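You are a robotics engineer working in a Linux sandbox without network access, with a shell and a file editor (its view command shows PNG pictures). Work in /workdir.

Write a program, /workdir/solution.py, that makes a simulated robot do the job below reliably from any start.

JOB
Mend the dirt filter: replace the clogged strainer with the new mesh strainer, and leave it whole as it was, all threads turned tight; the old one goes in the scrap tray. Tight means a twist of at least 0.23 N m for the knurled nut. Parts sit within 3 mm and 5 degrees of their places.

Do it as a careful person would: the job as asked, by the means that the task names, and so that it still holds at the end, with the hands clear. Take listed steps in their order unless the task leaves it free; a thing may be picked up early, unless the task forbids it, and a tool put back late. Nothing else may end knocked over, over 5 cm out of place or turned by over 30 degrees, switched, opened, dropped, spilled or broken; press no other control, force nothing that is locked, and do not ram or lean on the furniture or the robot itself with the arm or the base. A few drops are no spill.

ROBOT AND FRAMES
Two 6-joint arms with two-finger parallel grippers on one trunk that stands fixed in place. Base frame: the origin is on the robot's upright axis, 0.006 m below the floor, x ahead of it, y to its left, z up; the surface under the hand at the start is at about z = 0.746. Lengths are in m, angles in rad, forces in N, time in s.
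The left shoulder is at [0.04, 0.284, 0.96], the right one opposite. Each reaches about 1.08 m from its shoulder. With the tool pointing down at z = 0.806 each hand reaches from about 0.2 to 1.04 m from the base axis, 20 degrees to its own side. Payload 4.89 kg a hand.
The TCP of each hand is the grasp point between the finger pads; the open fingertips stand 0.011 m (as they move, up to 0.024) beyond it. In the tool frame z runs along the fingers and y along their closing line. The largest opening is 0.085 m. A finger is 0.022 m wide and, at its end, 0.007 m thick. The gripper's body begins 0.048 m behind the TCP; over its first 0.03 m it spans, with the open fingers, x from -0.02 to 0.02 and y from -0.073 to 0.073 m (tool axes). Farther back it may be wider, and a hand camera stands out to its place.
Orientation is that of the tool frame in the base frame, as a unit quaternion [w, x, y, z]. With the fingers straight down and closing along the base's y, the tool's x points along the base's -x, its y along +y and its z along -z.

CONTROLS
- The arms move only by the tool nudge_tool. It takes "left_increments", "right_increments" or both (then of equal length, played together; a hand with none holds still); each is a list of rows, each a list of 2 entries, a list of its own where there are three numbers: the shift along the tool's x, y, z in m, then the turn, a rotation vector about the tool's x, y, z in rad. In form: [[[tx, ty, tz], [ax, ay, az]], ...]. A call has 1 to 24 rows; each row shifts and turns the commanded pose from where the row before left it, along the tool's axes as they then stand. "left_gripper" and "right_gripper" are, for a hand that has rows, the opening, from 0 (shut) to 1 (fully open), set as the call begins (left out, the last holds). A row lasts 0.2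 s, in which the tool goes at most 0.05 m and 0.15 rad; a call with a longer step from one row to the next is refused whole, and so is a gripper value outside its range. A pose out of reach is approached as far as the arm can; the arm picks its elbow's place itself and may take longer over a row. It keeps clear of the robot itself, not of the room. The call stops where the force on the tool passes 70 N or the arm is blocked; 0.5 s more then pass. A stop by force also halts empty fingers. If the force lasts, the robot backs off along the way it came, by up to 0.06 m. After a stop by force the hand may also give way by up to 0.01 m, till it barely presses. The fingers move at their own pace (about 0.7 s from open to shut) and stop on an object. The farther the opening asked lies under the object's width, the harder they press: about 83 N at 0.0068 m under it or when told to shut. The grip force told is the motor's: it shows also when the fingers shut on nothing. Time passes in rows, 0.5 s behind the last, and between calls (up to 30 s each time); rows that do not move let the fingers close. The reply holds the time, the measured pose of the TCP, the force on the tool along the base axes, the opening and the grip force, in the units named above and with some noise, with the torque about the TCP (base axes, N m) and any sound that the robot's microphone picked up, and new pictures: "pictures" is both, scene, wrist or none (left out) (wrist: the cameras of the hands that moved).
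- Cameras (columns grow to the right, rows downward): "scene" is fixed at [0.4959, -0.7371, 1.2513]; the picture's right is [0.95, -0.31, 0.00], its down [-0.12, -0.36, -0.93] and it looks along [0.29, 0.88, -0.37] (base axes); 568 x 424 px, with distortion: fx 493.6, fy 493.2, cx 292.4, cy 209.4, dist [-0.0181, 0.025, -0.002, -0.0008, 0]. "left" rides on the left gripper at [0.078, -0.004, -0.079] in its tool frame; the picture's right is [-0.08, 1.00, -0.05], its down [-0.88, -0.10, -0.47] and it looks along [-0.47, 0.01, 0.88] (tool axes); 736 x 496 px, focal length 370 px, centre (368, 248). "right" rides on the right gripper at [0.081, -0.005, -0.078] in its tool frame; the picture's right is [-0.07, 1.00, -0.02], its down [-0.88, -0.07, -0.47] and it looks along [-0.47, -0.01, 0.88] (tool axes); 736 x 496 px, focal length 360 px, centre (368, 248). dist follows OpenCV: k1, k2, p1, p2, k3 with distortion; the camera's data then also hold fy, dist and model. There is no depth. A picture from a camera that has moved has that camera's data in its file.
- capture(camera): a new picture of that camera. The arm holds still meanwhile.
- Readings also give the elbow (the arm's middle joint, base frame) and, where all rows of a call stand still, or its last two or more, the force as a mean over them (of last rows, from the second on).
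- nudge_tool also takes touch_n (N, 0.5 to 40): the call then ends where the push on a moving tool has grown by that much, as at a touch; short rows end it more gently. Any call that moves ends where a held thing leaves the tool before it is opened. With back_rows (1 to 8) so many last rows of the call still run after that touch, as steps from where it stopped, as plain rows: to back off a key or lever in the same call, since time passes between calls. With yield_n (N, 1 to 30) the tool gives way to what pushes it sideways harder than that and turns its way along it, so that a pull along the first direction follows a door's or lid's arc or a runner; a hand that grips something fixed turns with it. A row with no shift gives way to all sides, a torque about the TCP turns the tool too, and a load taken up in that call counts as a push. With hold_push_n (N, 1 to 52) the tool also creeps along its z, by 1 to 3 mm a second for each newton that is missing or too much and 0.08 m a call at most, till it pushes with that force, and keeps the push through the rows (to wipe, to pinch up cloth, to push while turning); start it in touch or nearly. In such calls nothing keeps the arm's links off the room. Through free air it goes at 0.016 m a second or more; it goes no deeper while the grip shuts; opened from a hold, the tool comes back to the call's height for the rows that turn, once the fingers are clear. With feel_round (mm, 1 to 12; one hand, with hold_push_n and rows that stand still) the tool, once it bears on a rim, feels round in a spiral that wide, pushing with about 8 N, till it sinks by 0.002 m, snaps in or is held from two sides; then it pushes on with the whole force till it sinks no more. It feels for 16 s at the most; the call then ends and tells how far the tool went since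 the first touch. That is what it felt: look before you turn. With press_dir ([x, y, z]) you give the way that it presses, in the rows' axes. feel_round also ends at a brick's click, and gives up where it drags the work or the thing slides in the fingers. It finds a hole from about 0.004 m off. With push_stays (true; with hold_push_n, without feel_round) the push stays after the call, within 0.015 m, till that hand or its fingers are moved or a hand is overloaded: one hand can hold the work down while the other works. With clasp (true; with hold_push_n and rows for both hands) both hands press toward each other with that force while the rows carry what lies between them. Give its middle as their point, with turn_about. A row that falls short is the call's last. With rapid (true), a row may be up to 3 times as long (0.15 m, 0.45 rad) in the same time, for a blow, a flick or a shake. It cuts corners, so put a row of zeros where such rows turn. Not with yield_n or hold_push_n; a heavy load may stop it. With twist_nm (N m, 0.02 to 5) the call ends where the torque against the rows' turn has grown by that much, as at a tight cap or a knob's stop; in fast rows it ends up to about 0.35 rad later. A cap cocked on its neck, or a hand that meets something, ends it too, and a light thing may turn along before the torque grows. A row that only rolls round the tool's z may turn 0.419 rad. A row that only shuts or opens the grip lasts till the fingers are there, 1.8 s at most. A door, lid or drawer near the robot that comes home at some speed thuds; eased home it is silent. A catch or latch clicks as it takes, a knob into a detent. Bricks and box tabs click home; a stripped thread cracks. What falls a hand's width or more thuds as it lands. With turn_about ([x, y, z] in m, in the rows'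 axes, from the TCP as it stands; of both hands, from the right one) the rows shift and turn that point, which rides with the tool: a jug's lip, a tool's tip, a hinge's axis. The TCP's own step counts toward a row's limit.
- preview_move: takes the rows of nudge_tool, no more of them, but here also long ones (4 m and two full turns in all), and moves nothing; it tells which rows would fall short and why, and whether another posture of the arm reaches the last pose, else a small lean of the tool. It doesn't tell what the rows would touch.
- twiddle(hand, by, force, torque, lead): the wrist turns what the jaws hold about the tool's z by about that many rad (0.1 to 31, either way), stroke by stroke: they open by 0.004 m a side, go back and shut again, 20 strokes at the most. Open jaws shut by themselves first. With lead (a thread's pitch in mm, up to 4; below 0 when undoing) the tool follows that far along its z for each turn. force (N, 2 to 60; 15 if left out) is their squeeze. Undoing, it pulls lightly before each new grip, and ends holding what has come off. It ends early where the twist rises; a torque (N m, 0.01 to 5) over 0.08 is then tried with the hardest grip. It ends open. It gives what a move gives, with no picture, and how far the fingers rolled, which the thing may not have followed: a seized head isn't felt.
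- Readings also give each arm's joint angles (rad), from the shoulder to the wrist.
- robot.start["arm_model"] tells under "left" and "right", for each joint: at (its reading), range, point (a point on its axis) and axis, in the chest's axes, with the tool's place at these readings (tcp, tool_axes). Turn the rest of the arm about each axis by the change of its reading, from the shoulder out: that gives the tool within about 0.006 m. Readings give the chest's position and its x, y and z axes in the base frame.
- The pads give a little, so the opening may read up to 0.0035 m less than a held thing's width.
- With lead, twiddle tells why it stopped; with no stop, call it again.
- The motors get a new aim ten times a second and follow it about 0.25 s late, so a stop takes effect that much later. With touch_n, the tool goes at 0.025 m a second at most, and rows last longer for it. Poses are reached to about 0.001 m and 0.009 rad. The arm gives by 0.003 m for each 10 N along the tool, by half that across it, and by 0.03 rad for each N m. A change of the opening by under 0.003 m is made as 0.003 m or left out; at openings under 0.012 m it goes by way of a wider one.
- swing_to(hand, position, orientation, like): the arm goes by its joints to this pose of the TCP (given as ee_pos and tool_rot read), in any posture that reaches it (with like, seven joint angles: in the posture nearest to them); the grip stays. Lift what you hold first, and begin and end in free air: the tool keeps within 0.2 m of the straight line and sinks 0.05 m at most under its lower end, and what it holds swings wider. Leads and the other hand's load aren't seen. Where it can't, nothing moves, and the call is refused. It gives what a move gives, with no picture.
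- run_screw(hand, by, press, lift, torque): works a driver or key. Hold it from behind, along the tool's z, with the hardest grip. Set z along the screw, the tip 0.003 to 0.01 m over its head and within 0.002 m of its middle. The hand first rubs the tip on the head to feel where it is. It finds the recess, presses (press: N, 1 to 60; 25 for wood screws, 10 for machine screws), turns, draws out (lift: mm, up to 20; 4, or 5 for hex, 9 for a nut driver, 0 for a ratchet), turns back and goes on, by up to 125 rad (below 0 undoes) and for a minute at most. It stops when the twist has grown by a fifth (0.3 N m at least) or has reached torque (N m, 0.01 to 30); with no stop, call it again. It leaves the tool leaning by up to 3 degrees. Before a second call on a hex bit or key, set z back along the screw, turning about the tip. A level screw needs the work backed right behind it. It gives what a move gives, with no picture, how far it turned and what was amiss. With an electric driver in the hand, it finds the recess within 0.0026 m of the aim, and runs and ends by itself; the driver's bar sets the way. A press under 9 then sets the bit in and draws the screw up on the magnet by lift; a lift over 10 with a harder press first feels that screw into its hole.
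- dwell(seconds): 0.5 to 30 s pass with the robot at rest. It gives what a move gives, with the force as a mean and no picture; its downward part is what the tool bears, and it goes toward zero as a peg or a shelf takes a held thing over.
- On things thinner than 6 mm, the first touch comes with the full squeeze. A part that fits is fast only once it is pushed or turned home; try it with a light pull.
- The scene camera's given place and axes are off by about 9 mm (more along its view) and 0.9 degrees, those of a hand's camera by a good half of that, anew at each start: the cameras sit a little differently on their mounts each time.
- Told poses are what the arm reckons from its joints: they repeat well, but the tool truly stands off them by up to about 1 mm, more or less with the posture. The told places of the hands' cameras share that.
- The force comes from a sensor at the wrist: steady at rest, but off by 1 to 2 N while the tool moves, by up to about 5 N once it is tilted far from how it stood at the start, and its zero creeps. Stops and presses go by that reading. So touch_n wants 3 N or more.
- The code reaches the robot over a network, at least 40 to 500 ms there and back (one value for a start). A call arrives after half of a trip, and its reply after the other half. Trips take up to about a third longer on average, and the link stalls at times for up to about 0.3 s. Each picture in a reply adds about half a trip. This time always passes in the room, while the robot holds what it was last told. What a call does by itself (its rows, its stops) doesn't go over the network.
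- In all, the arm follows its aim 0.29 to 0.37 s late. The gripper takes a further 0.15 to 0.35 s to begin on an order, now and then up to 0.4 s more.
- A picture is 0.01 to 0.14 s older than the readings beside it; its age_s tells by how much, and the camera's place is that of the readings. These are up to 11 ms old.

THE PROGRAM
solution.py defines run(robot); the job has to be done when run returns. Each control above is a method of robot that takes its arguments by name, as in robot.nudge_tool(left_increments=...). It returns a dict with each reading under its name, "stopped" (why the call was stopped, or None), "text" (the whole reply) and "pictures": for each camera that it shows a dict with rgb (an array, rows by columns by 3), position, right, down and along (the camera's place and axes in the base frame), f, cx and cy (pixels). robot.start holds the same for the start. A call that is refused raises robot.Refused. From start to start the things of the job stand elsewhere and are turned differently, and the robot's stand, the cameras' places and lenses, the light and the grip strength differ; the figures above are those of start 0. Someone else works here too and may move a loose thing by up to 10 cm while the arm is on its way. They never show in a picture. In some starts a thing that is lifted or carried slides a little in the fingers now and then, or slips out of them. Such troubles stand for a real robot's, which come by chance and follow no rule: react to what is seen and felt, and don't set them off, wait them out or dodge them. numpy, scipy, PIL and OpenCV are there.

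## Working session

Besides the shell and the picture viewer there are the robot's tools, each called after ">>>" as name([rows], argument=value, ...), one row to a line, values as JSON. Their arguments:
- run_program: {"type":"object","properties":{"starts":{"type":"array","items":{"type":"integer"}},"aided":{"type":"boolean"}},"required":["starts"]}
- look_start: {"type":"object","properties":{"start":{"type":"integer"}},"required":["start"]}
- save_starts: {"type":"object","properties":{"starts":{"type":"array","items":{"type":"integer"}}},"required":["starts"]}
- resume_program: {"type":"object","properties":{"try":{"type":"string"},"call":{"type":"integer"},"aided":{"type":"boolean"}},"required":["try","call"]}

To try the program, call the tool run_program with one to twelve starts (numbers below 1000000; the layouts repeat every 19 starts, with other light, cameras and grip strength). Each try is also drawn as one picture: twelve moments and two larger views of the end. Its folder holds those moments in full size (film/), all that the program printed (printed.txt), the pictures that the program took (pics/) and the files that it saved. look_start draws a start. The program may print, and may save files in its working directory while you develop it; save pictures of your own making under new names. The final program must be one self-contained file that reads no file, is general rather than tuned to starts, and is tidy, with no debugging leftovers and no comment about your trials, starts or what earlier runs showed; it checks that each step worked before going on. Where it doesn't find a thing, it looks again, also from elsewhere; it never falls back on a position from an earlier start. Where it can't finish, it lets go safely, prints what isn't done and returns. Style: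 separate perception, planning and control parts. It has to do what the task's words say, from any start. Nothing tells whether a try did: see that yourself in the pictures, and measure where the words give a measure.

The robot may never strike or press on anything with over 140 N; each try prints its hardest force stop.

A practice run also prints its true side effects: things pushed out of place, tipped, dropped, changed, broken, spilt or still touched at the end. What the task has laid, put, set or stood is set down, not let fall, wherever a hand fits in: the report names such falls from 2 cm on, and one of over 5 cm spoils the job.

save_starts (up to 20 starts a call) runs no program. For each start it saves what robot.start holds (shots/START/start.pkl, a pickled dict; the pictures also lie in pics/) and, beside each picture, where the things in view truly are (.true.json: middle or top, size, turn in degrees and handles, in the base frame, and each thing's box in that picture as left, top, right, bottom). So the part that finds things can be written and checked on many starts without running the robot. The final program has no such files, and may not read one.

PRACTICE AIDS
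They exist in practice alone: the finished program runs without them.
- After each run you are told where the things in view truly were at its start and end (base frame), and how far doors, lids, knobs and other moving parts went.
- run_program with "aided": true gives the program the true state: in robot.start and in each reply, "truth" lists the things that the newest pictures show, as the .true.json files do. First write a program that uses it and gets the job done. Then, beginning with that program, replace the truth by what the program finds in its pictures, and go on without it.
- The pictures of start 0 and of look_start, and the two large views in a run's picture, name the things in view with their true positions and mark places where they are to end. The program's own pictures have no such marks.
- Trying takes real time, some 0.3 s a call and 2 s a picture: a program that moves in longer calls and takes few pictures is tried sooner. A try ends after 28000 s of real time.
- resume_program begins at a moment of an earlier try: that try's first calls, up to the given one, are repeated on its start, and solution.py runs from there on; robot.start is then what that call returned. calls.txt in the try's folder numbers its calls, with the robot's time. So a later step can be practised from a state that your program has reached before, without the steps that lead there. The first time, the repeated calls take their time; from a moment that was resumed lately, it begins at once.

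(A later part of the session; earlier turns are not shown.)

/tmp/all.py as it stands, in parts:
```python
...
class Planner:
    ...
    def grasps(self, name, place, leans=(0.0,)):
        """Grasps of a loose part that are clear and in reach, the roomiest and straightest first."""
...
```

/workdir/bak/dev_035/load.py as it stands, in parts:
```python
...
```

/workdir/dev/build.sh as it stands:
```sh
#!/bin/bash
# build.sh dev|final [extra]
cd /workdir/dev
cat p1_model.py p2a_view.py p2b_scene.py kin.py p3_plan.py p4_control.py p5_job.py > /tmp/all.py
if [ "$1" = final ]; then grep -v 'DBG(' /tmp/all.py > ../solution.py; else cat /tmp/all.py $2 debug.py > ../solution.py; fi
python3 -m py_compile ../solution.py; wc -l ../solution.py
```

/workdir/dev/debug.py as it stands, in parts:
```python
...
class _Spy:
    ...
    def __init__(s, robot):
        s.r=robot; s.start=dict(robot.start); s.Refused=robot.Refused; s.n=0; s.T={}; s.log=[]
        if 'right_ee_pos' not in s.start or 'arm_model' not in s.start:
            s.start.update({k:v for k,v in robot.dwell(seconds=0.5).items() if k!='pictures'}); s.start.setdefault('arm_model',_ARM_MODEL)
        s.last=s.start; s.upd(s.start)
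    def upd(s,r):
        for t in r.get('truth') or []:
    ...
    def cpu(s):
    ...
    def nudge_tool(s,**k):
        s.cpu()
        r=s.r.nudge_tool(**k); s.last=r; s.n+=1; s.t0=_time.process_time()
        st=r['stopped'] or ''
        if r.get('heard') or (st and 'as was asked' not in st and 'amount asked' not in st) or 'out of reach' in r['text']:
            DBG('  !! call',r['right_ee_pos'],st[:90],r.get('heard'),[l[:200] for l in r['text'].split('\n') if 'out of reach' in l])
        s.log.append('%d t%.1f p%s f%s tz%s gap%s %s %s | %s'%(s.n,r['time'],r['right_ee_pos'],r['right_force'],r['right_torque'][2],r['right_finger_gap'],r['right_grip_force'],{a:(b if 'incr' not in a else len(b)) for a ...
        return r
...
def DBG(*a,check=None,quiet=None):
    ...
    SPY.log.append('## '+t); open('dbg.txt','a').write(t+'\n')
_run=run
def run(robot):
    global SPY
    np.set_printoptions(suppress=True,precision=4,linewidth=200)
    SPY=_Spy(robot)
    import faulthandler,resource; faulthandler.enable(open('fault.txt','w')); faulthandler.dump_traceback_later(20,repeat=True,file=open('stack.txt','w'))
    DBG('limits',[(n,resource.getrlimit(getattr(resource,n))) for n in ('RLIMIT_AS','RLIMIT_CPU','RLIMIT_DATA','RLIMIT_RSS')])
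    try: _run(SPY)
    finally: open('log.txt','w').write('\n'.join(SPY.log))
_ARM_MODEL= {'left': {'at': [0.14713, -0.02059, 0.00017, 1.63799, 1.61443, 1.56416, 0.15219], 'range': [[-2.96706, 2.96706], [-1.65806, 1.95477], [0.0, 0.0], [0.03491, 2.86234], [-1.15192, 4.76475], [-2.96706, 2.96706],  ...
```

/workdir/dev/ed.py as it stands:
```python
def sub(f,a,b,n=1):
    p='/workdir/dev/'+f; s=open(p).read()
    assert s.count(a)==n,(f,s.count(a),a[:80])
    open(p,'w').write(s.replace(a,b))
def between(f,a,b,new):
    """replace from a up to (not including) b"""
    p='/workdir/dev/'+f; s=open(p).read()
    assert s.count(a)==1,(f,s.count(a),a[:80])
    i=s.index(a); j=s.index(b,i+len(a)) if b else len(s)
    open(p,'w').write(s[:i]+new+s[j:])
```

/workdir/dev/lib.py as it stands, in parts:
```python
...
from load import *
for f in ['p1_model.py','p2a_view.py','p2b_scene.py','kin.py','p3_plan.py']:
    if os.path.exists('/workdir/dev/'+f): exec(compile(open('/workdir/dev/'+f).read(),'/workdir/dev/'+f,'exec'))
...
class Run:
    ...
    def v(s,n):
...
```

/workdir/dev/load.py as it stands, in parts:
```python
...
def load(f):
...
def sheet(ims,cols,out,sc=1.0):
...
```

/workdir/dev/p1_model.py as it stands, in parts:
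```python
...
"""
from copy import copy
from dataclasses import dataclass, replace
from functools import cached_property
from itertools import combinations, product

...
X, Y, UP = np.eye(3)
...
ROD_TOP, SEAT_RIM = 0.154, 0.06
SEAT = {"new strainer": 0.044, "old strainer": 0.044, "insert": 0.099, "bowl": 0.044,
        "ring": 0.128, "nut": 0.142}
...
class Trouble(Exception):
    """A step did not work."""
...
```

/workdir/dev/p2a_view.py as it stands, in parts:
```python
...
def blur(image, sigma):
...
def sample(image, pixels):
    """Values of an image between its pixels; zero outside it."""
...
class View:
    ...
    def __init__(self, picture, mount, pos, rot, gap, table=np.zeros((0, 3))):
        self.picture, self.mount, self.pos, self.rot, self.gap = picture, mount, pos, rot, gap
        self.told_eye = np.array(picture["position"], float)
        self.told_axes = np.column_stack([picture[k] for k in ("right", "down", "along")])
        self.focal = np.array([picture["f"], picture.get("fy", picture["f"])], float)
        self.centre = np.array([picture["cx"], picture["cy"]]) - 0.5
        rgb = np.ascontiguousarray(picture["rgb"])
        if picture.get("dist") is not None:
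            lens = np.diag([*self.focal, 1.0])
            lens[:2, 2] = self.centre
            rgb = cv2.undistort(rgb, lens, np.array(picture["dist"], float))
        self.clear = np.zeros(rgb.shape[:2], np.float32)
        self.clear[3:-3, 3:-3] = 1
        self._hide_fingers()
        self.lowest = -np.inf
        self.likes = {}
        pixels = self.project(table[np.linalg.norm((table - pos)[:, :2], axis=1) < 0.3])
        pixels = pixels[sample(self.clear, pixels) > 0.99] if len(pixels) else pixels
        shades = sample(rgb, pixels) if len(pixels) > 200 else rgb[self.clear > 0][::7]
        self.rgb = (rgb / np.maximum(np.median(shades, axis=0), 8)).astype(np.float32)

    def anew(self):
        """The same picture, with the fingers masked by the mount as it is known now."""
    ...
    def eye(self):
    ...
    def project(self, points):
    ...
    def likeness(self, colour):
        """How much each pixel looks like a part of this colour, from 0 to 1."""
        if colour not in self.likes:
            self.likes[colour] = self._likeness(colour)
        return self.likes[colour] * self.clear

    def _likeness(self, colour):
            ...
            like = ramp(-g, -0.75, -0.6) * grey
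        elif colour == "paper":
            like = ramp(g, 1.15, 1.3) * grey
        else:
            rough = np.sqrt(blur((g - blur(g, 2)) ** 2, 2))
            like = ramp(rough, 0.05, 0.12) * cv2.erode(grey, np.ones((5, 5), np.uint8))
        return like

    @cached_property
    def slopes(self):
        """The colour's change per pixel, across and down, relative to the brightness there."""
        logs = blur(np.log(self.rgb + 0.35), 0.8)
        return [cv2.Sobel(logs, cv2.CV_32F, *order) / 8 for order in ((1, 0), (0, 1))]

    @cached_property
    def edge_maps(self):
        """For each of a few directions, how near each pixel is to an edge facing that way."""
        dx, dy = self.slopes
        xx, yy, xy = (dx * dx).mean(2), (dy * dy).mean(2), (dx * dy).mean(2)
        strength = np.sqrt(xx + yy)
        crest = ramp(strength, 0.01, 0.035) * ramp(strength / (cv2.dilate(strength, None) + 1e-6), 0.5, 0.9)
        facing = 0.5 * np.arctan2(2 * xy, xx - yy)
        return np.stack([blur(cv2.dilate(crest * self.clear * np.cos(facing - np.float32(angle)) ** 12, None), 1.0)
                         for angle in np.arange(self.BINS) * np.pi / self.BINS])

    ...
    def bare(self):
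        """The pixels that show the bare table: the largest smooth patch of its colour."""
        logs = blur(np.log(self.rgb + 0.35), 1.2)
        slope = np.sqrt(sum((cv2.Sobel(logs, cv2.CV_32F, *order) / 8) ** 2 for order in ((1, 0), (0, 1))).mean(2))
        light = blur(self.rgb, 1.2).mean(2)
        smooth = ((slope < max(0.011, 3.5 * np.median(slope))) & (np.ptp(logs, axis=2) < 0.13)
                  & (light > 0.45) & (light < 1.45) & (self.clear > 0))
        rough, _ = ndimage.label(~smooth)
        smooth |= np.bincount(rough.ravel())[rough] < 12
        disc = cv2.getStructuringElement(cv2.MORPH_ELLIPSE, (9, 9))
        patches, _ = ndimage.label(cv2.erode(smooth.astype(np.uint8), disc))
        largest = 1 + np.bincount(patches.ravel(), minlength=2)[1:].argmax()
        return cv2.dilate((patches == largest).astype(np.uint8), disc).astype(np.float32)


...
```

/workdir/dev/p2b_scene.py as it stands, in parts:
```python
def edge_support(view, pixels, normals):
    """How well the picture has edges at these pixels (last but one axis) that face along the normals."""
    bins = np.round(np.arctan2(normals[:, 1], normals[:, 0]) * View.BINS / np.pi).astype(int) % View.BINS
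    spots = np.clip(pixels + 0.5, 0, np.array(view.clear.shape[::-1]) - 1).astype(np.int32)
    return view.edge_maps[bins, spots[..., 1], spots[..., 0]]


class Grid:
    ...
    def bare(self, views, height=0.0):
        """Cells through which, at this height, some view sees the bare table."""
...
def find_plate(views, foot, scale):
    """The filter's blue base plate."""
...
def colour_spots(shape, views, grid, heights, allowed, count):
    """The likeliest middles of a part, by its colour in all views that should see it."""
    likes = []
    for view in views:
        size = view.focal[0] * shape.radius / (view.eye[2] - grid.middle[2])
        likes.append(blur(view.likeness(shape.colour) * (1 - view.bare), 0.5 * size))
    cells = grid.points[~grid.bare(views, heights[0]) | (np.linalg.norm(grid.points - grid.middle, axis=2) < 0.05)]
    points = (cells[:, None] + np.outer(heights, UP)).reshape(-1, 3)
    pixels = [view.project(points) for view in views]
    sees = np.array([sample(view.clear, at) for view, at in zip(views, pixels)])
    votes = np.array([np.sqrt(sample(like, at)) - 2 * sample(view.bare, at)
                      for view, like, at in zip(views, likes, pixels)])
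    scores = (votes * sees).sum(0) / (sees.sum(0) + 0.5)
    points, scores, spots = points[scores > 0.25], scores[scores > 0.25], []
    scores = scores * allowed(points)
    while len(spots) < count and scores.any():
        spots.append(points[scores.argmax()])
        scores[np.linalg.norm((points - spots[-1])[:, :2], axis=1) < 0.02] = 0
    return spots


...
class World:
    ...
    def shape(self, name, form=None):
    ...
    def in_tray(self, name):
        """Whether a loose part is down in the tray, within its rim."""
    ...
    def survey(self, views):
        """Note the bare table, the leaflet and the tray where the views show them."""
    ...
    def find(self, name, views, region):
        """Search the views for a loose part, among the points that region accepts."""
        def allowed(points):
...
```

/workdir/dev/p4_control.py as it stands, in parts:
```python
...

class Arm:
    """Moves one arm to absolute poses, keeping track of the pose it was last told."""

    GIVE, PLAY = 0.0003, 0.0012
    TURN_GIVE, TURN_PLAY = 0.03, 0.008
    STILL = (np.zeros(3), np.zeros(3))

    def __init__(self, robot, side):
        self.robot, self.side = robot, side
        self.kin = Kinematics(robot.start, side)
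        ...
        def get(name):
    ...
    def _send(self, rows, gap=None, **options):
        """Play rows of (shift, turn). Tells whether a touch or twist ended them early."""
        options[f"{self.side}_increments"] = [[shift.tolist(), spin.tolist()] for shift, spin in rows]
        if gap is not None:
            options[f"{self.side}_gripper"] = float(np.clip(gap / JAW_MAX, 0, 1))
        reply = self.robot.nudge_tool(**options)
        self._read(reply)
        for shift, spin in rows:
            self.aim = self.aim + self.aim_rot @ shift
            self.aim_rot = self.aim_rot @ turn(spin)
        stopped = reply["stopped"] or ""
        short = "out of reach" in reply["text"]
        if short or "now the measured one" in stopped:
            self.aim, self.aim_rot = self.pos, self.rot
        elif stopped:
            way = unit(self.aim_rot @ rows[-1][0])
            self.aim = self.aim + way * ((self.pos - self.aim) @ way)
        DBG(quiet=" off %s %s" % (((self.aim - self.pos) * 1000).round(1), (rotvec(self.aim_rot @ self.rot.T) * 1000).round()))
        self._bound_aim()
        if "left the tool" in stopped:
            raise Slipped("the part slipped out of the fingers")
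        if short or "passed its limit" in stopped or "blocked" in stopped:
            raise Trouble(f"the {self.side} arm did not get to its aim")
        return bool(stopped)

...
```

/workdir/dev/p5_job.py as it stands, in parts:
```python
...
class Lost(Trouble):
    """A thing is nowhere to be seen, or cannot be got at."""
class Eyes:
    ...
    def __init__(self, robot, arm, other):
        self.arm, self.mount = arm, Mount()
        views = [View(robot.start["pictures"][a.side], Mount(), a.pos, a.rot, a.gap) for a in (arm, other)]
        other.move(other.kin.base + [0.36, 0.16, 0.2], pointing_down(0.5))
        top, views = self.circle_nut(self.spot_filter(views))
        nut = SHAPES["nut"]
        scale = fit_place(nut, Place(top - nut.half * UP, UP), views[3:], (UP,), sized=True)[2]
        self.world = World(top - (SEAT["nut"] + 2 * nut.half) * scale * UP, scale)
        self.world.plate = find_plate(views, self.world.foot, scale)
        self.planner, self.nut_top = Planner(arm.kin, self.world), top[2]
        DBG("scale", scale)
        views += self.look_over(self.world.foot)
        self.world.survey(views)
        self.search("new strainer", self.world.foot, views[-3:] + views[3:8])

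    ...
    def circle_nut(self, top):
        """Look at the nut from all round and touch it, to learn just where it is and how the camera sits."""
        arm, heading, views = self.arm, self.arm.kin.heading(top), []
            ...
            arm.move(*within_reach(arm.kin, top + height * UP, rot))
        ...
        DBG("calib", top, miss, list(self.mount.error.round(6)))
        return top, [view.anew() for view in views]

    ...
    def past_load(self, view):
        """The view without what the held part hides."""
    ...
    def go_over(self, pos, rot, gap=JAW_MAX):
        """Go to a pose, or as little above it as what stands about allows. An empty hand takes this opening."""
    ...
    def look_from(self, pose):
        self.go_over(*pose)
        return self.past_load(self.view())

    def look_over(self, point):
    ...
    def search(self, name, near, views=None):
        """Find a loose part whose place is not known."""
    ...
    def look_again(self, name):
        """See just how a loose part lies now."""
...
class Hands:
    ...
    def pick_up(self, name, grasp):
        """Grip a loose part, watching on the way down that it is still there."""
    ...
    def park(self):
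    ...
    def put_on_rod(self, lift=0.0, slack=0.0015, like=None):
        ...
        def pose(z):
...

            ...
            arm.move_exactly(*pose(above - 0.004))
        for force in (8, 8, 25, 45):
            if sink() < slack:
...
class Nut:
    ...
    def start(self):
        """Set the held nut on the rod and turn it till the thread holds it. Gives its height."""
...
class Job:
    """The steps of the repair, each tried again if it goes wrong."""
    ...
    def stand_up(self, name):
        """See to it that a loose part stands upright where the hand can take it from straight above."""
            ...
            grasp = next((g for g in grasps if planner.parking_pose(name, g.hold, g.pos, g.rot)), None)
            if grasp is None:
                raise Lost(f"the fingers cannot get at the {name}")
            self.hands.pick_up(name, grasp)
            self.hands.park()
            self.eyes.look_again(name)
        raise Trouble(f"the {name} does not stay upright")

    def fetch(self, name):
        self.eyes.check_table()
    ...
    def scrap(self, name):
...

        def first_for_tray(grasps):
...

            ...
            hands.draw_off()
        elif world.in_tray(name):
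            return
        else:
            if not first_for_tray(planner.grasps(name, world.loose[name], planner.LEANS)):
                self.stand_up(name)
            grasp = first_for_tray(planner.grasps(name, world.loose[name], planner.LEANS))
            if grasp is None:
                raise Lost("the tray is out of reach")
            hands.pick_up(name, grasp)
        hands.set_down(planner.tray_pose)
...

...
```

View /workdir/pics/a.png

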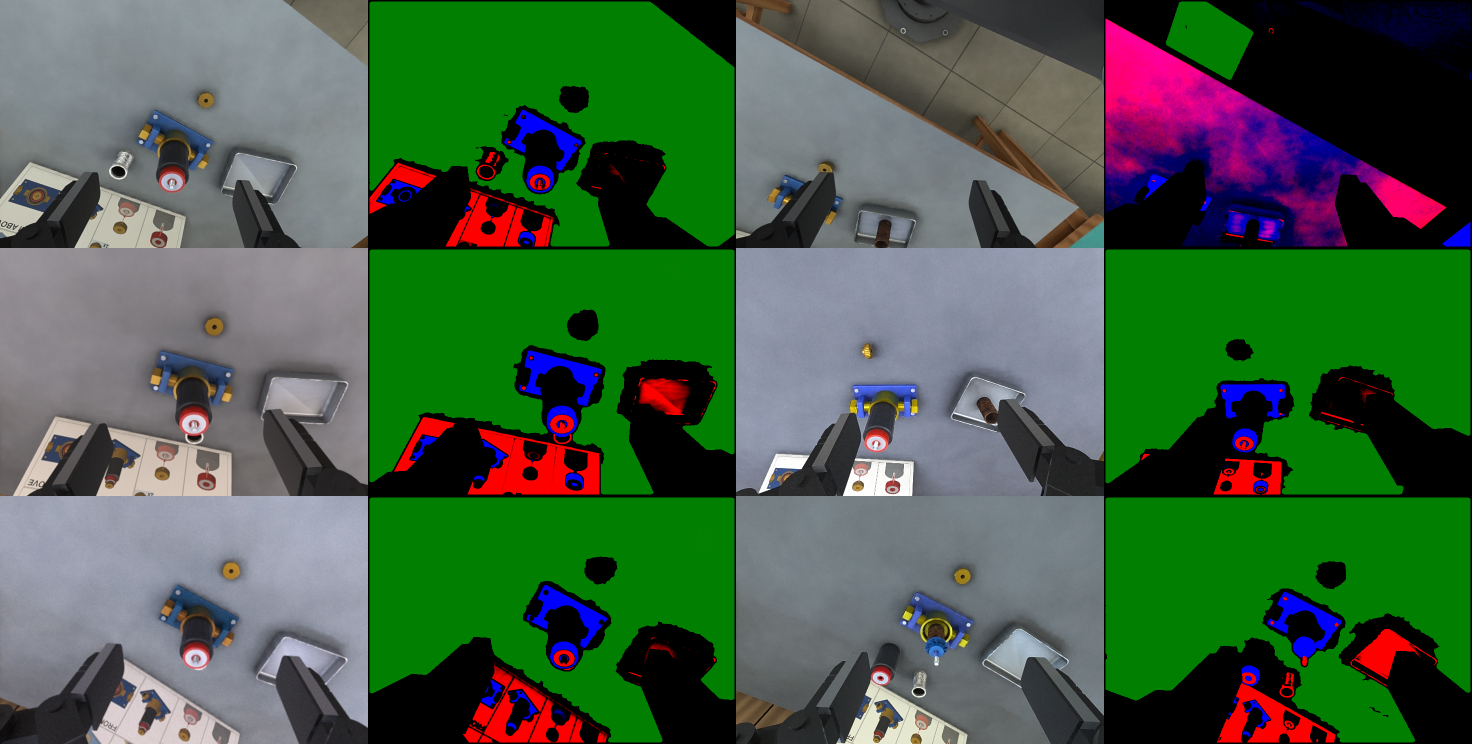

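```bash
cd /workdir/dev && python3 - <<'E'
from ed import *
sub('p2a_view.py','''        self.rgb = (rgb / np.maximum(np.median(shades, axis=0), 8)).astype(np.float32)
''','''        self.rgb = (rgb / np.maximum(np.median(shades, axis=0), 8)).astype(np.float32)
        self.edge_maps, self.bare = self._edge_maps(), self._bare()
''')
between('p2a_view.py','''    @cached_property
    def slopes''','''        xx, yy, xy''','''    def _edge_maps(self):
        """For each of a few directions, how near each pixel is to an edge facing that way, from 0 to 255."""
        logs = blur(np.log(self.rgb + 0.35), 0.8)
        dx, dy = (cv2.Sobel(logs, cv2.CV_32F, *order) / 8 for order in ((1, 0), (0, 1)))
''')
between('p2a_view.py','''        return np.stack([blur(cv2.dilate(crest''','''        """The pixels that show the bare''','''        maps = (cv2.dilate(crest * self.clear * cv2.pow(np.cos(facing - np.float32(angle)), 12), None)
                for angle in np.arange(self.BINS) * np.pi / self.BINS)
        return np.stack([cv2.convertScaleAbs(blur(edges, 1.0), alpha=255) for edges in maps])

    def _bare(self):
''')
sub('p1_model.py','from functools import cached_property\n','')
sub('p2b_scene.py','''    return view.edge_maps[bins, spots[..., 1], spots[..., 0]]
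''','''    return view.edge_maps[bins, spots[..., 1], spots[..., 0]] / np.float32(255)
''')
between('p2b_scene.py','''    likes = []
    for view in views:
        size''','''    scores = scores * allowed(points)''','''    votes, found = [], []
    for view in views:
        size = view.focal[0] * shape.radius / (view.eye[2] - grid.middle[2])
        like = blur(view.likeness(shape.colour) * (1 - view.bare), 0.5 * size)
        votes.append(np.dstack([(np.sqrt(like) - 2 * view.bare) * view.clear, view.clear]))
    cells = grid.points[~grid.bare(views, heights[0]) | (np.linalg.norm(grid.points - grid.middle, axis=2) < 0.05)]
    for height in heights:
        points = cells + height * UP
        total, sees = sum(sample(vote, view.project(points)) for view, vote in zip(views, votes)).T
        found.append(np.column_stack([points, total / (sees + 0.5)])[total > 0.25 * (sees + 0.5)])
    points, scores, spots = np.vstack(found)[:, :3], np.vstack(found)[:, 3], []
''')
sub('p5_job.py','''            if grasp is None:
                raise Lost(f"the fingers cannot get at the {name}")
            self.hands.pick_up(name, grasp)
            self.hands.park()
            self.eyes.look_again(name)
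        raise Trouble(f"the {name} does not stay upright")
''','''            if grasp is None:
                self.eyes.search(name, world.loose[name].middle)
            else:
                self.hands.pick_up(name, grasp)
                self.hands.park()
                self.eyes.look_again(name)
        raise Lost(f"the {name} cannot be stood up where the fingers get at it")
''')
E
cat > t8.py <<'E'
from lib import *
import sys,time,resource
R=Run(sys.argv[1]); w=R.w
t=time.process_time()
vs=[R.v(n) for n in R.ns[:13]]
print('views',time.process_time()-t,resource.getrusage(0).ru_maxrss//1024)
w.plate=find_plate(vs[1:10],w.foot,w.scale); w.survey(vs[1:])
print('survey',time.process_time()-t,resource.getrusage(0).ru_maxrss//1024,w.leaflet)
import cProfile,pstats
pr=cProfile.Profile(); pr.enable()
s=w.find('new strainer',vs[-3:]+vs[4:9],lambda p:np.ones(len(p),bool))
pr.disable()
print(s,time.process_time()-t,resource.getrusage(0).ru_maxrss//1024)
pstats.Stats(pr).sort_stats('cumtime').print_stats(12)
E
OMP_NUM_THREADS=1 python3 t8.py 037_start46 | cut -c1-170
```

```text
views 1.655461267 271
survey 2.482688173 320 Block(foot=array([ 0.9209, -0.0587,  0.7491]), heading=np.float64(0.19198621771937624), half=array([0.1 , 0.22]), height=np.float64(0.28), rounding
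Sighting(place=Place(middle=array([ 0.7379, -0.0062,  0.7764]), axis=array([-0.0113,  0.0096,  0.9999])), sure=np.float32(0.79176116), form='new strainer') 11.031142628 3
         2635021 function calls (2625648 primitive calls) in 8.623 seconds

   Ordered by: cumulative time
   List reduced from 367 to 12 due to restriction <12>

   ncalls  tottime  percall  cumtime  percall filename:lineno(function)
        1    0.000    0.000    8.627    8.627 /workdir/dev/p2b_scene.py:358(find)
        5    0.000    0.000    7.324    1.465 /workdir/dev/p2b_scene.py:145(best_fit)
        1    0.000    0.000    6.514    6.514 /workdir/dev/p2b_scene.py:366(resting)
        1    0.001    0.001    6.512    6.512 /workdir/dev/p2b_scene.py:166(find_fallen)
12797/3797    0.009    0.000    4.796    0.001 {built-in method builtins.sorted}
      130    0.001    0.000    4.794    0.037 /workdir/dev/p2b_scene.py:147(<genexpr>)
      125    0.896    0.007    4.793    0.038 /workdir/dev/p2b_scene.py:117(match_near)
     1288    0.394    0.000    2.999    0.002 /workdir/dev/p2a_view.py:174(visible_edges)
       12    0.003    0.000    2.272    0.189 /workdir/dev/p2a_view.py:265(fit_place)
    16404    0.973    0.000    1.928    0.000 /workdir/dev/p2a_view.py:183(add)
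     1000    0.848    0.001    1.499    0.001 /workdir/dev/p2b_scene.py:3(edge_support)
```

```bash
cd /workdir/dev && python3 - <<'E'
from ed import *
sub('p2a_view.py','''            self.likes[colour] = self._likeness(colour)
        return self.likes[colour] * self.clear
''','''            self.likes[colour] = cv2.convertScaleAbs(self._likeness(colour), alpha=255)
        return self.likes[colour] * (self.clear / 255)
''')
sub('p5_job.py','''views[3:], (UP,), sized=True)[2]''','''views, (UP,), sized=True)[2]''')
sub('p5_job.py','''        self.search("new strainer", self.world.foot, views[-3:] + views[3:8])''','''        self.search("new strainer", self.world.foot, views)''')
sub('p5_job.py','''        self.world.survey(views)
        self.search(''','''        self.search(''')
sub('p5_job.py','''        return top, [view.anew() for view in views]''','''        return top, [view.anew() for view in views[3:]]''')
sub('debug.py',"""    import faulthandler,resource; faulthandler.enable(open('fault.txt','w')); faulthandler.dump_traceback_later(20,repeat=True,file=open('stack.txt','w'))
    DBG('limits',[(n,resource.getrlimit(getattr(resource,n))) for n in ('RLIMIT_AS','RLIMIT_CPU','RLIMIT_DATA','RLIMIT_RSS')])
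""","")
sub('debug.py',"""    finally: open(""","""    finally:
        import resource; DBG('END cpu',_time.process_time(),'rss MB',resource.getrusage(0).ru_maxrss//1024); open(""")
E
ls -la --time-style=full-iso ../runs/036_*/film.png | awk '{print $7,$9}'; ls -la --time-style=full-iso -d ../runs/036_*/pics | awk '{print $7,$9}'; for s in 38 39 40 47; do echo == $s; cat ../runs/036_start$s/printed.txt; done
```

```text
00:00:00.000000000 ../runs/036_start38/film.png
00:00:00.000000000 ../runs/036_start39/film.png
00:00:00.000000000 ../runs/036_start40/film.png
00:00:00.000000000 ../runs/036_start41/film.png
00:00:00.000000000 ../runs/036_start44/film.png
00:00:00.000000000 ../runs/036_start46/film.png
00:00:00.000000000 ../runs/036_start47/film.png
00:00:00.000000000 ../runs/036_start51/film.png
00:00:00.000000000 ../runs/036_start52/film.png
00:00:00.000000000 ../runs/036_start53/film.png
00:00:00.000000000 ../runs/036_start54/film.png
00:00:00.000000000 ../runs/036_start55/film.png
17:56:00.006605268 ../runs/036_start38/pics
17:57:33.989790504 ../runs/036_start39/pics
17:56:36.131824769 ../runs/036_start40/pics
17:56:22.418518484 ../runs/036_start41/pics
17:58:19.262806716 ../runs/036_start44/pics
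17:42:15.418302137 ../runs/036_start46/pics
18:12:19.334709528 ../runs/036_start47/pics
17:54:37.360505826 ../runs/036_start51/pics
17:55:32.172513962 ../runs/036_start52/pics
17:55:15.240790042 ../runs/036_start53/pics
17:57:29.563411618 ../runs/036_start54/pics
17:54:26.985520436 ../runs/036_start55/pics
== 38
Trouble: the part slipped out of the fingers.
The nut is on its seat and bore 0.63 N m.
The filter is mended.
== 39
Trouble: the part slipped out of the fingers.
The nut is on its seat and bore 0.68 N m.
The filter is mended.
== 40
Trouble: the new strainer does not go down the rod.
The nut is on its seat and bore 0.62 N m.
The filter is mended.
== 47
Trouble: the part slipped out of the fingers.
Trouble: the part slipped out of the fingers.
Trouble: the part slipped out of the fingers.
The nut is on its seat and bore 0.62 N m.
The filter is mended.
```

View /workdir/runs/036_start47/film.png

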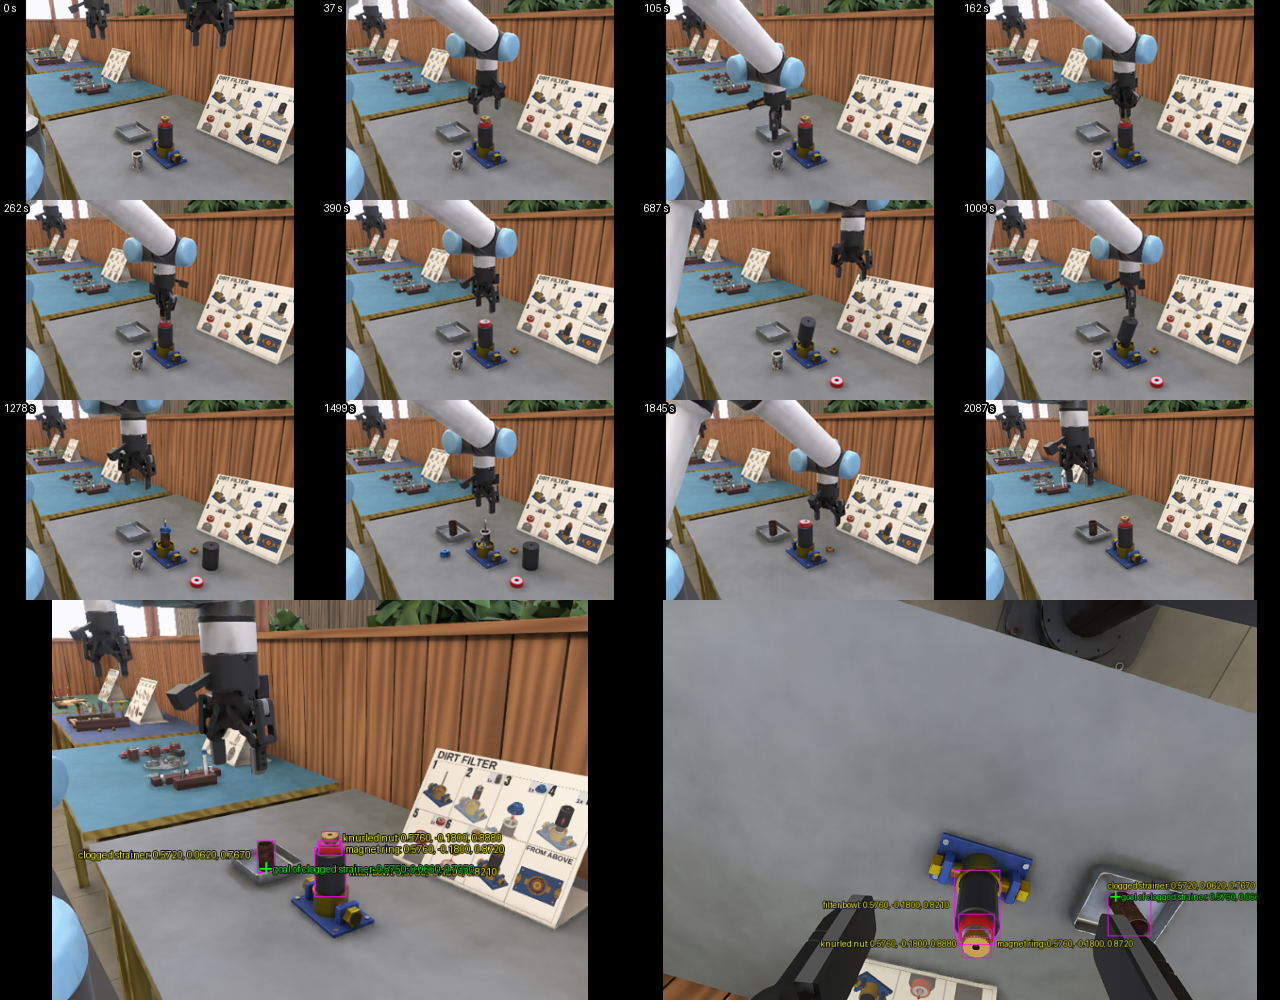

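```bash
cd /workdir/dev && cat > pv.py <<'E'
import sys,glob,json,cv2,numpy as np
from load import sheet
r=sys.argv[1]; fs=sorted(glob.glob(f'/workdir/runs/{r}/pics/*_right.png'),key=lambda f:int(f.split('/')[-1].split('_')[0]))
if len(sys.argv)==2:
    for i,f in enumerate(fs):
        j=json.load(open(f[:-3]+'json')); print(i,f.split('/')[-1][:-10],np.round(j['position'],3),end=' | ')
else:
    sheet([cv2.imread(fs[int(i)])[...,::-1] for i in sys.argv[2:]],3,'a.png',0.65)
E
python3 pv.py 036_start40
```

```text
0 000 [ 0.433 -0.24   1.24 ] | 1 005 [ 0.477 -0.081  1.239] | 2 008 [ 0.551 -0.125  1.047] | 3 012 [ 0.572 -0.142  1.034] | 4 016 [ 0.558 -0.099  1.035] | 5 020 [ 0.687 -0.036  1.026] | 6 024 [ 0.598 -0.03   1.026] | 7 028 [ 0.642 -0.165  1.026] | 8 032 [ 0.711 -0.108  1.026] | 9 036 [ 0.569 -0.114  1.092] | 10 039 [ 0.569 -0.114  1.017] | 11 048 [ 0.466 -0.012  1.144] | 12 052 [ 0.402 -0.17   1.144] | 13 055 [ 0.601 -0.23   1.144] | 14 059 [ 0.591 -0.304  0.955] | 15 064 [ 0.537 -0.142  0.954] | 16 068 [ 0.424 -0.27   0.954] | 17 078 [ 0.44  -0.156  1.146] | 18 083 [ 0.668 -0.029  1.033] | 19 088 [ 0.564 -0.116  1.034] | 20 155 [ 0.706 -0.094  1.01 ] | 21 161 [ 0.559 -0.146  0.939] | 22 178 [ 0.439 -0.157  1.145] | 23 182 [ 0.667 -0.029  1.034] | 24 187 [ 0.562 -0.116  1.033] | 25 195 [ 0.563 -0.116  0.95 ] | 26 201 [ 0.596 -0.286  0.914] | 27 212 [ 0.438 -0.158  1.146] | 28 216 [ 0.668 -0.03   1.035] | 29 220 [ 0.562 -0.117  1.035] | 30 227 [ 0.563 -0.116  0.967] | 31 236 [ 0.562 -0.116  1.033] | 32 241 [ 0.438 -0.016  0.875] | 33 251 [ 0.439 -0.157  1.145] | 34 256 [ 0.668 -0.03   1.034] | 35 260 [ 0.563 -0.117  1.034] | 36 266 [ 0.563 -0.116  0.946] | 37 272 [0.561 0.112 0.916] | 38 282 [0.704 0.069 0.958] | 39 287 [0.652 0.231 0.956] | 40 290 [0.538 0.104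 0.955] | 41 293 [0.464 0.215 1.146] | 42 296 [0.399 0.058 1.144] | 43 300 [ 0.597 -0.004  1.144] | 44 303 [ 0.44  -0.157  1.143] | 45 306 [ 0.445 -0.26   0.956] | 46 309 [ 0.445 -0.261  0.944] | 47 312 [ 0.445 -0.26   0.898] | 48 320 [ 0.445 -0.262  0.899] | 49 325 [ 0.563 -0.118  1.074] | 50 331 [ 0.563 -0.117  1.068] | 51 341 [ 0.56  -0.119  0.947] | 52 352 [ 0.556 -0.108  0.947] | 53 362 [ 0.557 -0.113  0.946] | 54 371 [ 0.555 -0.11   0.945] | 55 382 [ 0.408 -0.198  0.903] | 56 393 [ 0.551 -0.247  0.958] | 57 397 [ 0.498 -0.086  0.956] | 58 400 [ 0.384 -0.213  0.955] | 59 403 [ 0.44  -0.158  1.146] | 60 406 [ 0.409 -0.205  0.957] | 61 409 [ 0.409 -0.205  0.944] | 62 412 [ 0.408 -0.205  0.898] | 63 421 [ 0.409 -0.205  0.899] | 64 425 [ 0.563 -0.118  1.073] | 65 430 [ 0.563 -0.116  1.069] | 66 444 [ 0.668 -0.029  1.034] | 67 448 [ 0.563 -0.116  1.034] | 68 456 [ 0.439 -0.157  1.145] | 69 459 [ 0.438 -0.014  0.962] | 70 462 [ 0.437 -0.015  0.908] | 71 465 [ 0.437 -0.014  0.863] | 72 474 [ 0.437 -0.016  0.862] | 73 478 [ 0.562 -0.117  1.037] | 74 483 [ 0.562 -0.116  1.033] | 75 494 [ 0.668 -0.029  1.034] | 76 499 [ 0.563 -0.116  1.034] | 77 507 [ 0.44  -0.156  1.146] | 78 510 [ 0.596 -0.285  0.956] | 79 513 [ 0.596 -0.285  0.947] | 80 516 [ 0.596 -0.285  0.902] | 81 522 [ 0.597 -0.286  0.902] | 82 526 [ 0.562 -0.117  1.078] | 83 533 [ 0.563 -0.116  1.074] | 84 545 [ 0.667 -0.028  1.033] | 85 549 [ 0.563 -0.116  1.034] | 86 557 [ 0.439 -0.156  1.145] | 87 561 [ 0.437 -0.114  0.959] | 88 564 [ 0.437 -0.115  0.898] | 89 567 [ 0.438 -0.114  0.853] | 90 575 [ 0.439 -0.115  0.853] | 91 580 [ 0.706 -0.095  1.027] | 92 586 [ 0.706 -0.095  1.023] | 93 649 [ 0.668 -0.03   1.034] | 94 653 [ 0.563 -0.117  1.033] | 
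```

```bash
cd /workdir/dev && python3 pv.py 036_start40 48 49 50 51 52 55 63 64 65; sed -n 280,335p ../runs/036_start40/calls.txt | tr '\n' ';'
```

```text
280 498.2 s nudge_tool;281 502.6 s nudge_tool;282 503.6 s nudge_tool;283 503.7 s capture;284 505.0 s nudge_tool;285 505.9 s nudge_tool;286 506.8 s nudge_tool;287 507.6 s nudge_tool;288 508.7 s nudge_tool;289 508.8 s capture;290 510.0 s nudge_tool;291 510.9 s nudge_tool;292 516.4 s nudge_tool;293 518.5 s nudge_tool;294 535.8 s nudge_tool;295 536.9 s nudge_tool;296 537.8 s nudge_tool;297 538.9 s nudge_tool;298 539.0 s capture;299 540.2 s nudge_tool;300 541.1 s nudge_tool;301 542.0 s nudge_tool;302 542.9 s nudge_tool;303 544.2 s nudge_tool;304 561.5 s nudge_tool;305 562.6 s nudge_tool;306 563.5 s nudge_tool;307 564.6 s nudge_tool;308 564.6 s capture;309 565.9 s nudge_tool;310 566.8 s nudge_tool;311 567.6 s nudge_tool;312 568.5 s nudge_tool;313 569.9 s nudge_tool;314 587.2 s nudge_tool;315 588.3 s nudge_tool;316 589.2 s nudge_tool;317 590.3 s nudge_tool;318 590.3 s capture;319 591.6 s nudge_tool;320 592.5 s nudge_tool;321 593.8 s nudge_tool;322 611.1 s nudge_tool;323 612.2 s nudge_tool;324 613.1 s nudge_tool;325 614.2 s nudge_tool;326 614.2 s capture;327 615.6 s nudge_tool;328 616.5 s nudge_tool;329 617.3 s nudge_tool;330 618.2 s nudge_tool;331 620.8 s dwell;332 621.8 s nudge_tool;333 624.5 s nudge_tool;334 625.6 s nudge_tool;335 629.9 s nudge_tool;
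```

View /workdir/pics/a.png

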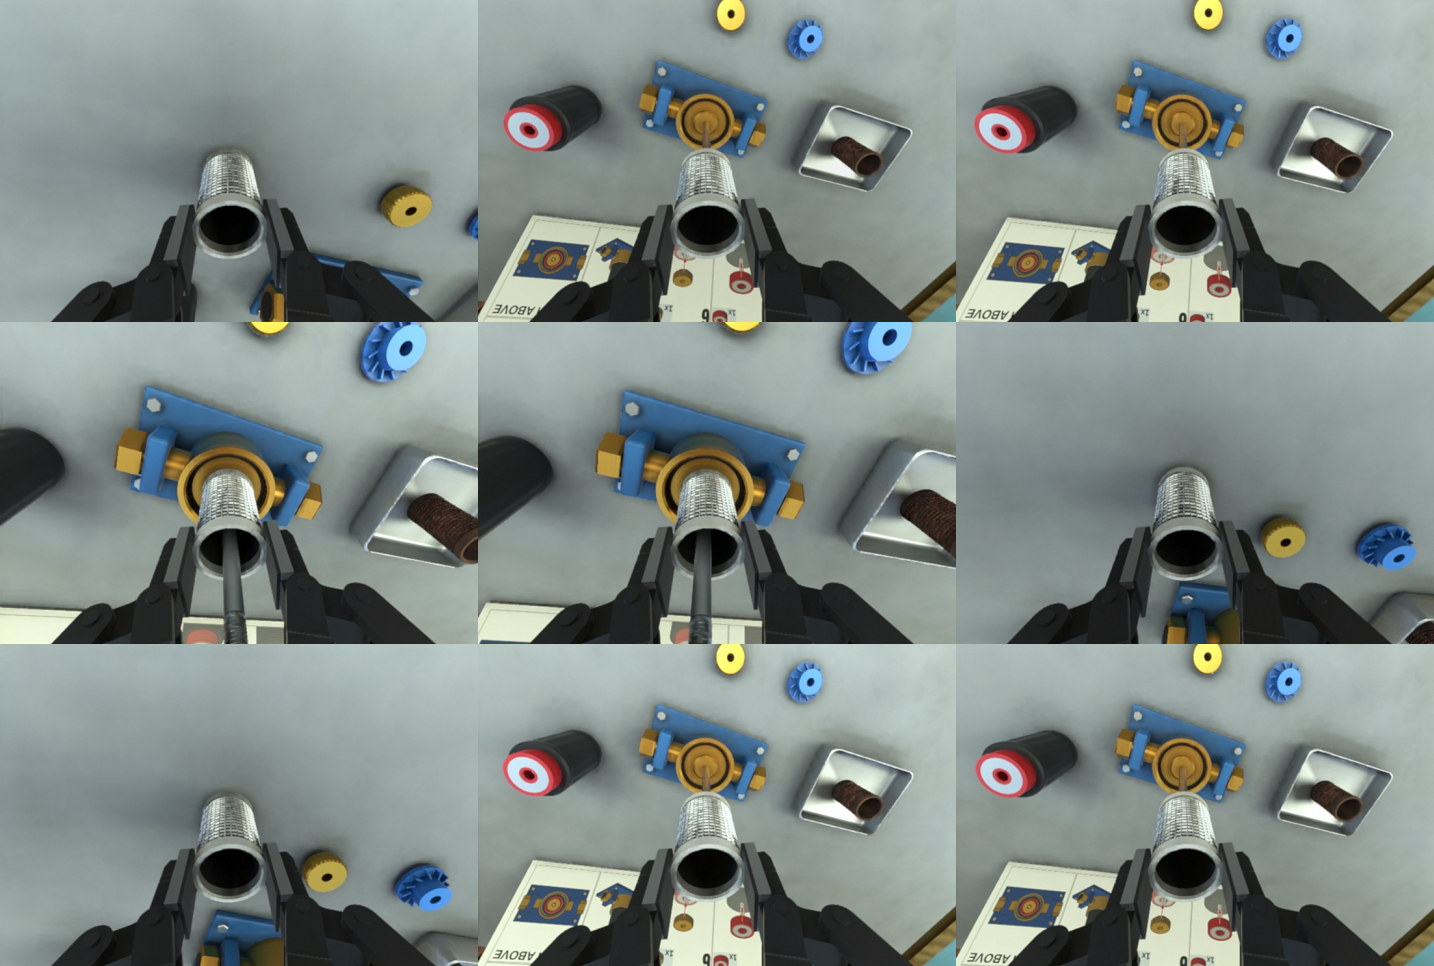

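```bash
cd /workdir/dev && grep -h -o "would meet[^']*\|out of reach[^']*" ../runs/*/dbg.txt | sort | uniq -c | sort -rn | head -5; grep -h "would meet" ../runs/*/dbg.txt | head -2 | cut -c1-400; python3 - <<'E'
from ed import *
sub('p4_control.py','''class Arm:
''','''class OutOfReach(Trouble):
    """The arm fell short of a pose."""


class Arm:
''')
sub('p4_control.py','''        if short or "passed its limit" in stopped or "blocked" in stopped:
            raise Trouble(f"the {self.side} arm did not get to its aim")
''','''        if "passed its limit" in stopped or "blocked" in stopped:
            raise Trouble(f"the {self.side} arm ran into something")
        if short:
            raise OutOfReach(f"the {self.side} arm did not get to its aim")
''')
sub('p5_job.py','''        self.go_over(*pose)
        return self.past_load(self.view())
''','''        """A view from this pose, or from as near it as the arm gets."""
        with suppress(OutOfReach):
            self.go_over(*pose)
        return self.past_load(self.view())
''')
sub('p1_model.py','from copy import copy\n','from contextlib import suppress\nfrom copy import copy\n')
sub('p5_job.py','for force in (8, 8, 25, 45):','for force in (8, 20, 40):')
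sub('p5_job.py','''        elif world.in_tray(name):
            return
        else:
            if not first_for_tray(planner.grasps(name, world.loose[name], planner.LEANS)):
                self.stand_up(name)
''','''        else:
            if not first_for_tray(planner.grasps(name, world.loose[name], planner.LEANS)):
                if world.in_tray(name):
                    return
                self.stand_up(name)
''')
sub('debug.py','''        s.cpu()
        r=s.r.nudge_tool(**k)''','''        s.cpu()
        rows=k.get('right_increments'); w=JOB and JOB.world
        if DROP and rows and w and w.held and len(k)==1 and s.drops<DROP['max'] and s.last['right_grip_force']>3:
            for i,row in enumerate(rows):
                if np.linalg.norm(row[0])>0.008 and s.rng.random()<DROP.get(w.held,DROP['p']):
                    s.drops+=1
                    if i: s.r.nudge_tool(right_increments=rows[:i]); s.n+=1
                    r=dict(s.r.nudge_tool(right_increments=rows[i:i+3],right_gripper=min(1,(s.last['right_finger_gap']+0.009)/0.0853))); s.n+=1
                    r['stopped']='INJECTED: the held thing left the tool; the commanded pose is now the measured one'
                    s.last=r; s.t0=_time.process_time(); DBG('DROP',w.held,np.subtract(r['right_ee_pos'],w.foot)); return r
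        r=s.r.nudge_tool(**k)''')
sub('debug.py','''        s.last=s.start; s.upd(s.start)
''','''        s.last=s.start; s.upd(s.start); s.drops=0; s.rng=np.random.default_rng(int(abs(sum(s.start['right_ee_pos']))*1e4)+int(robot.start['pictures']['right']['rgb'].sum()) if robot.start.get('pictures',{}).get('right') else 1)
''')
sub('debug.py','''_run=run
''','''_run=run
JOB=None
DROP=globals().get('DROP')
_init=Job.__init__
def _job_init(s,r):
    global JOB
    _init(s,r); JOB=s
Job.__init__=_job_init
''')
sub('debug.py',"""    try: _run(SPY)
""","""    try: _run(SPY)
    except Exception:
        import traceback; DBG('CRASH',traceback.format_exc()); raise
""")
E
echo "DROP={'p':0.025,'max':4}" > x_drop.py; ./build.sh dev x_drop.py
```

```text
      4 out of reach, approached as far as the arm can: row 1 (row 1: the arm would meet the other arm; short by 0.032 m and 0.017 rad)
      1 out of reach, approached as far as the arm can: row 7 (row 7: joint 4 at its end (1 is at the shoulder); short by 0.002 m and 0.07 rad)
      1 out of reach, approached as far as the arm can: row 6 (row 6: joint 3 at its end (1 is at the shoulder); short by 0.027 m and 0.087 rad)
      1 out of reach, approached as far as the arm can: row 21 (row 21: the arm would meet the other arm; short by 0.015 m and 0.0 rad)
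      1 out of reach, approached as far as the arm can: row 21 (row 21: the arm would meet the other arm; short by 0.012 m and 0.0 rad)
[522 1593s]   !! call [0.564, -0.0664, 1.0499]  None ['left hand out of reach, approached as far as the arm can: row 11 (row 11: the arm would meet the other arm; short by 0.004 m and 0.0 rad)']
[524 1596s]   !! call [0.5641, -0.0661, 1.0499]  None ['left hand out of reach, approached as far as the arm can: row 1 (row 1: the arm would meet the other arm; short by 0.032 m and 0.017 rad)']
2064 ../solution.py
```

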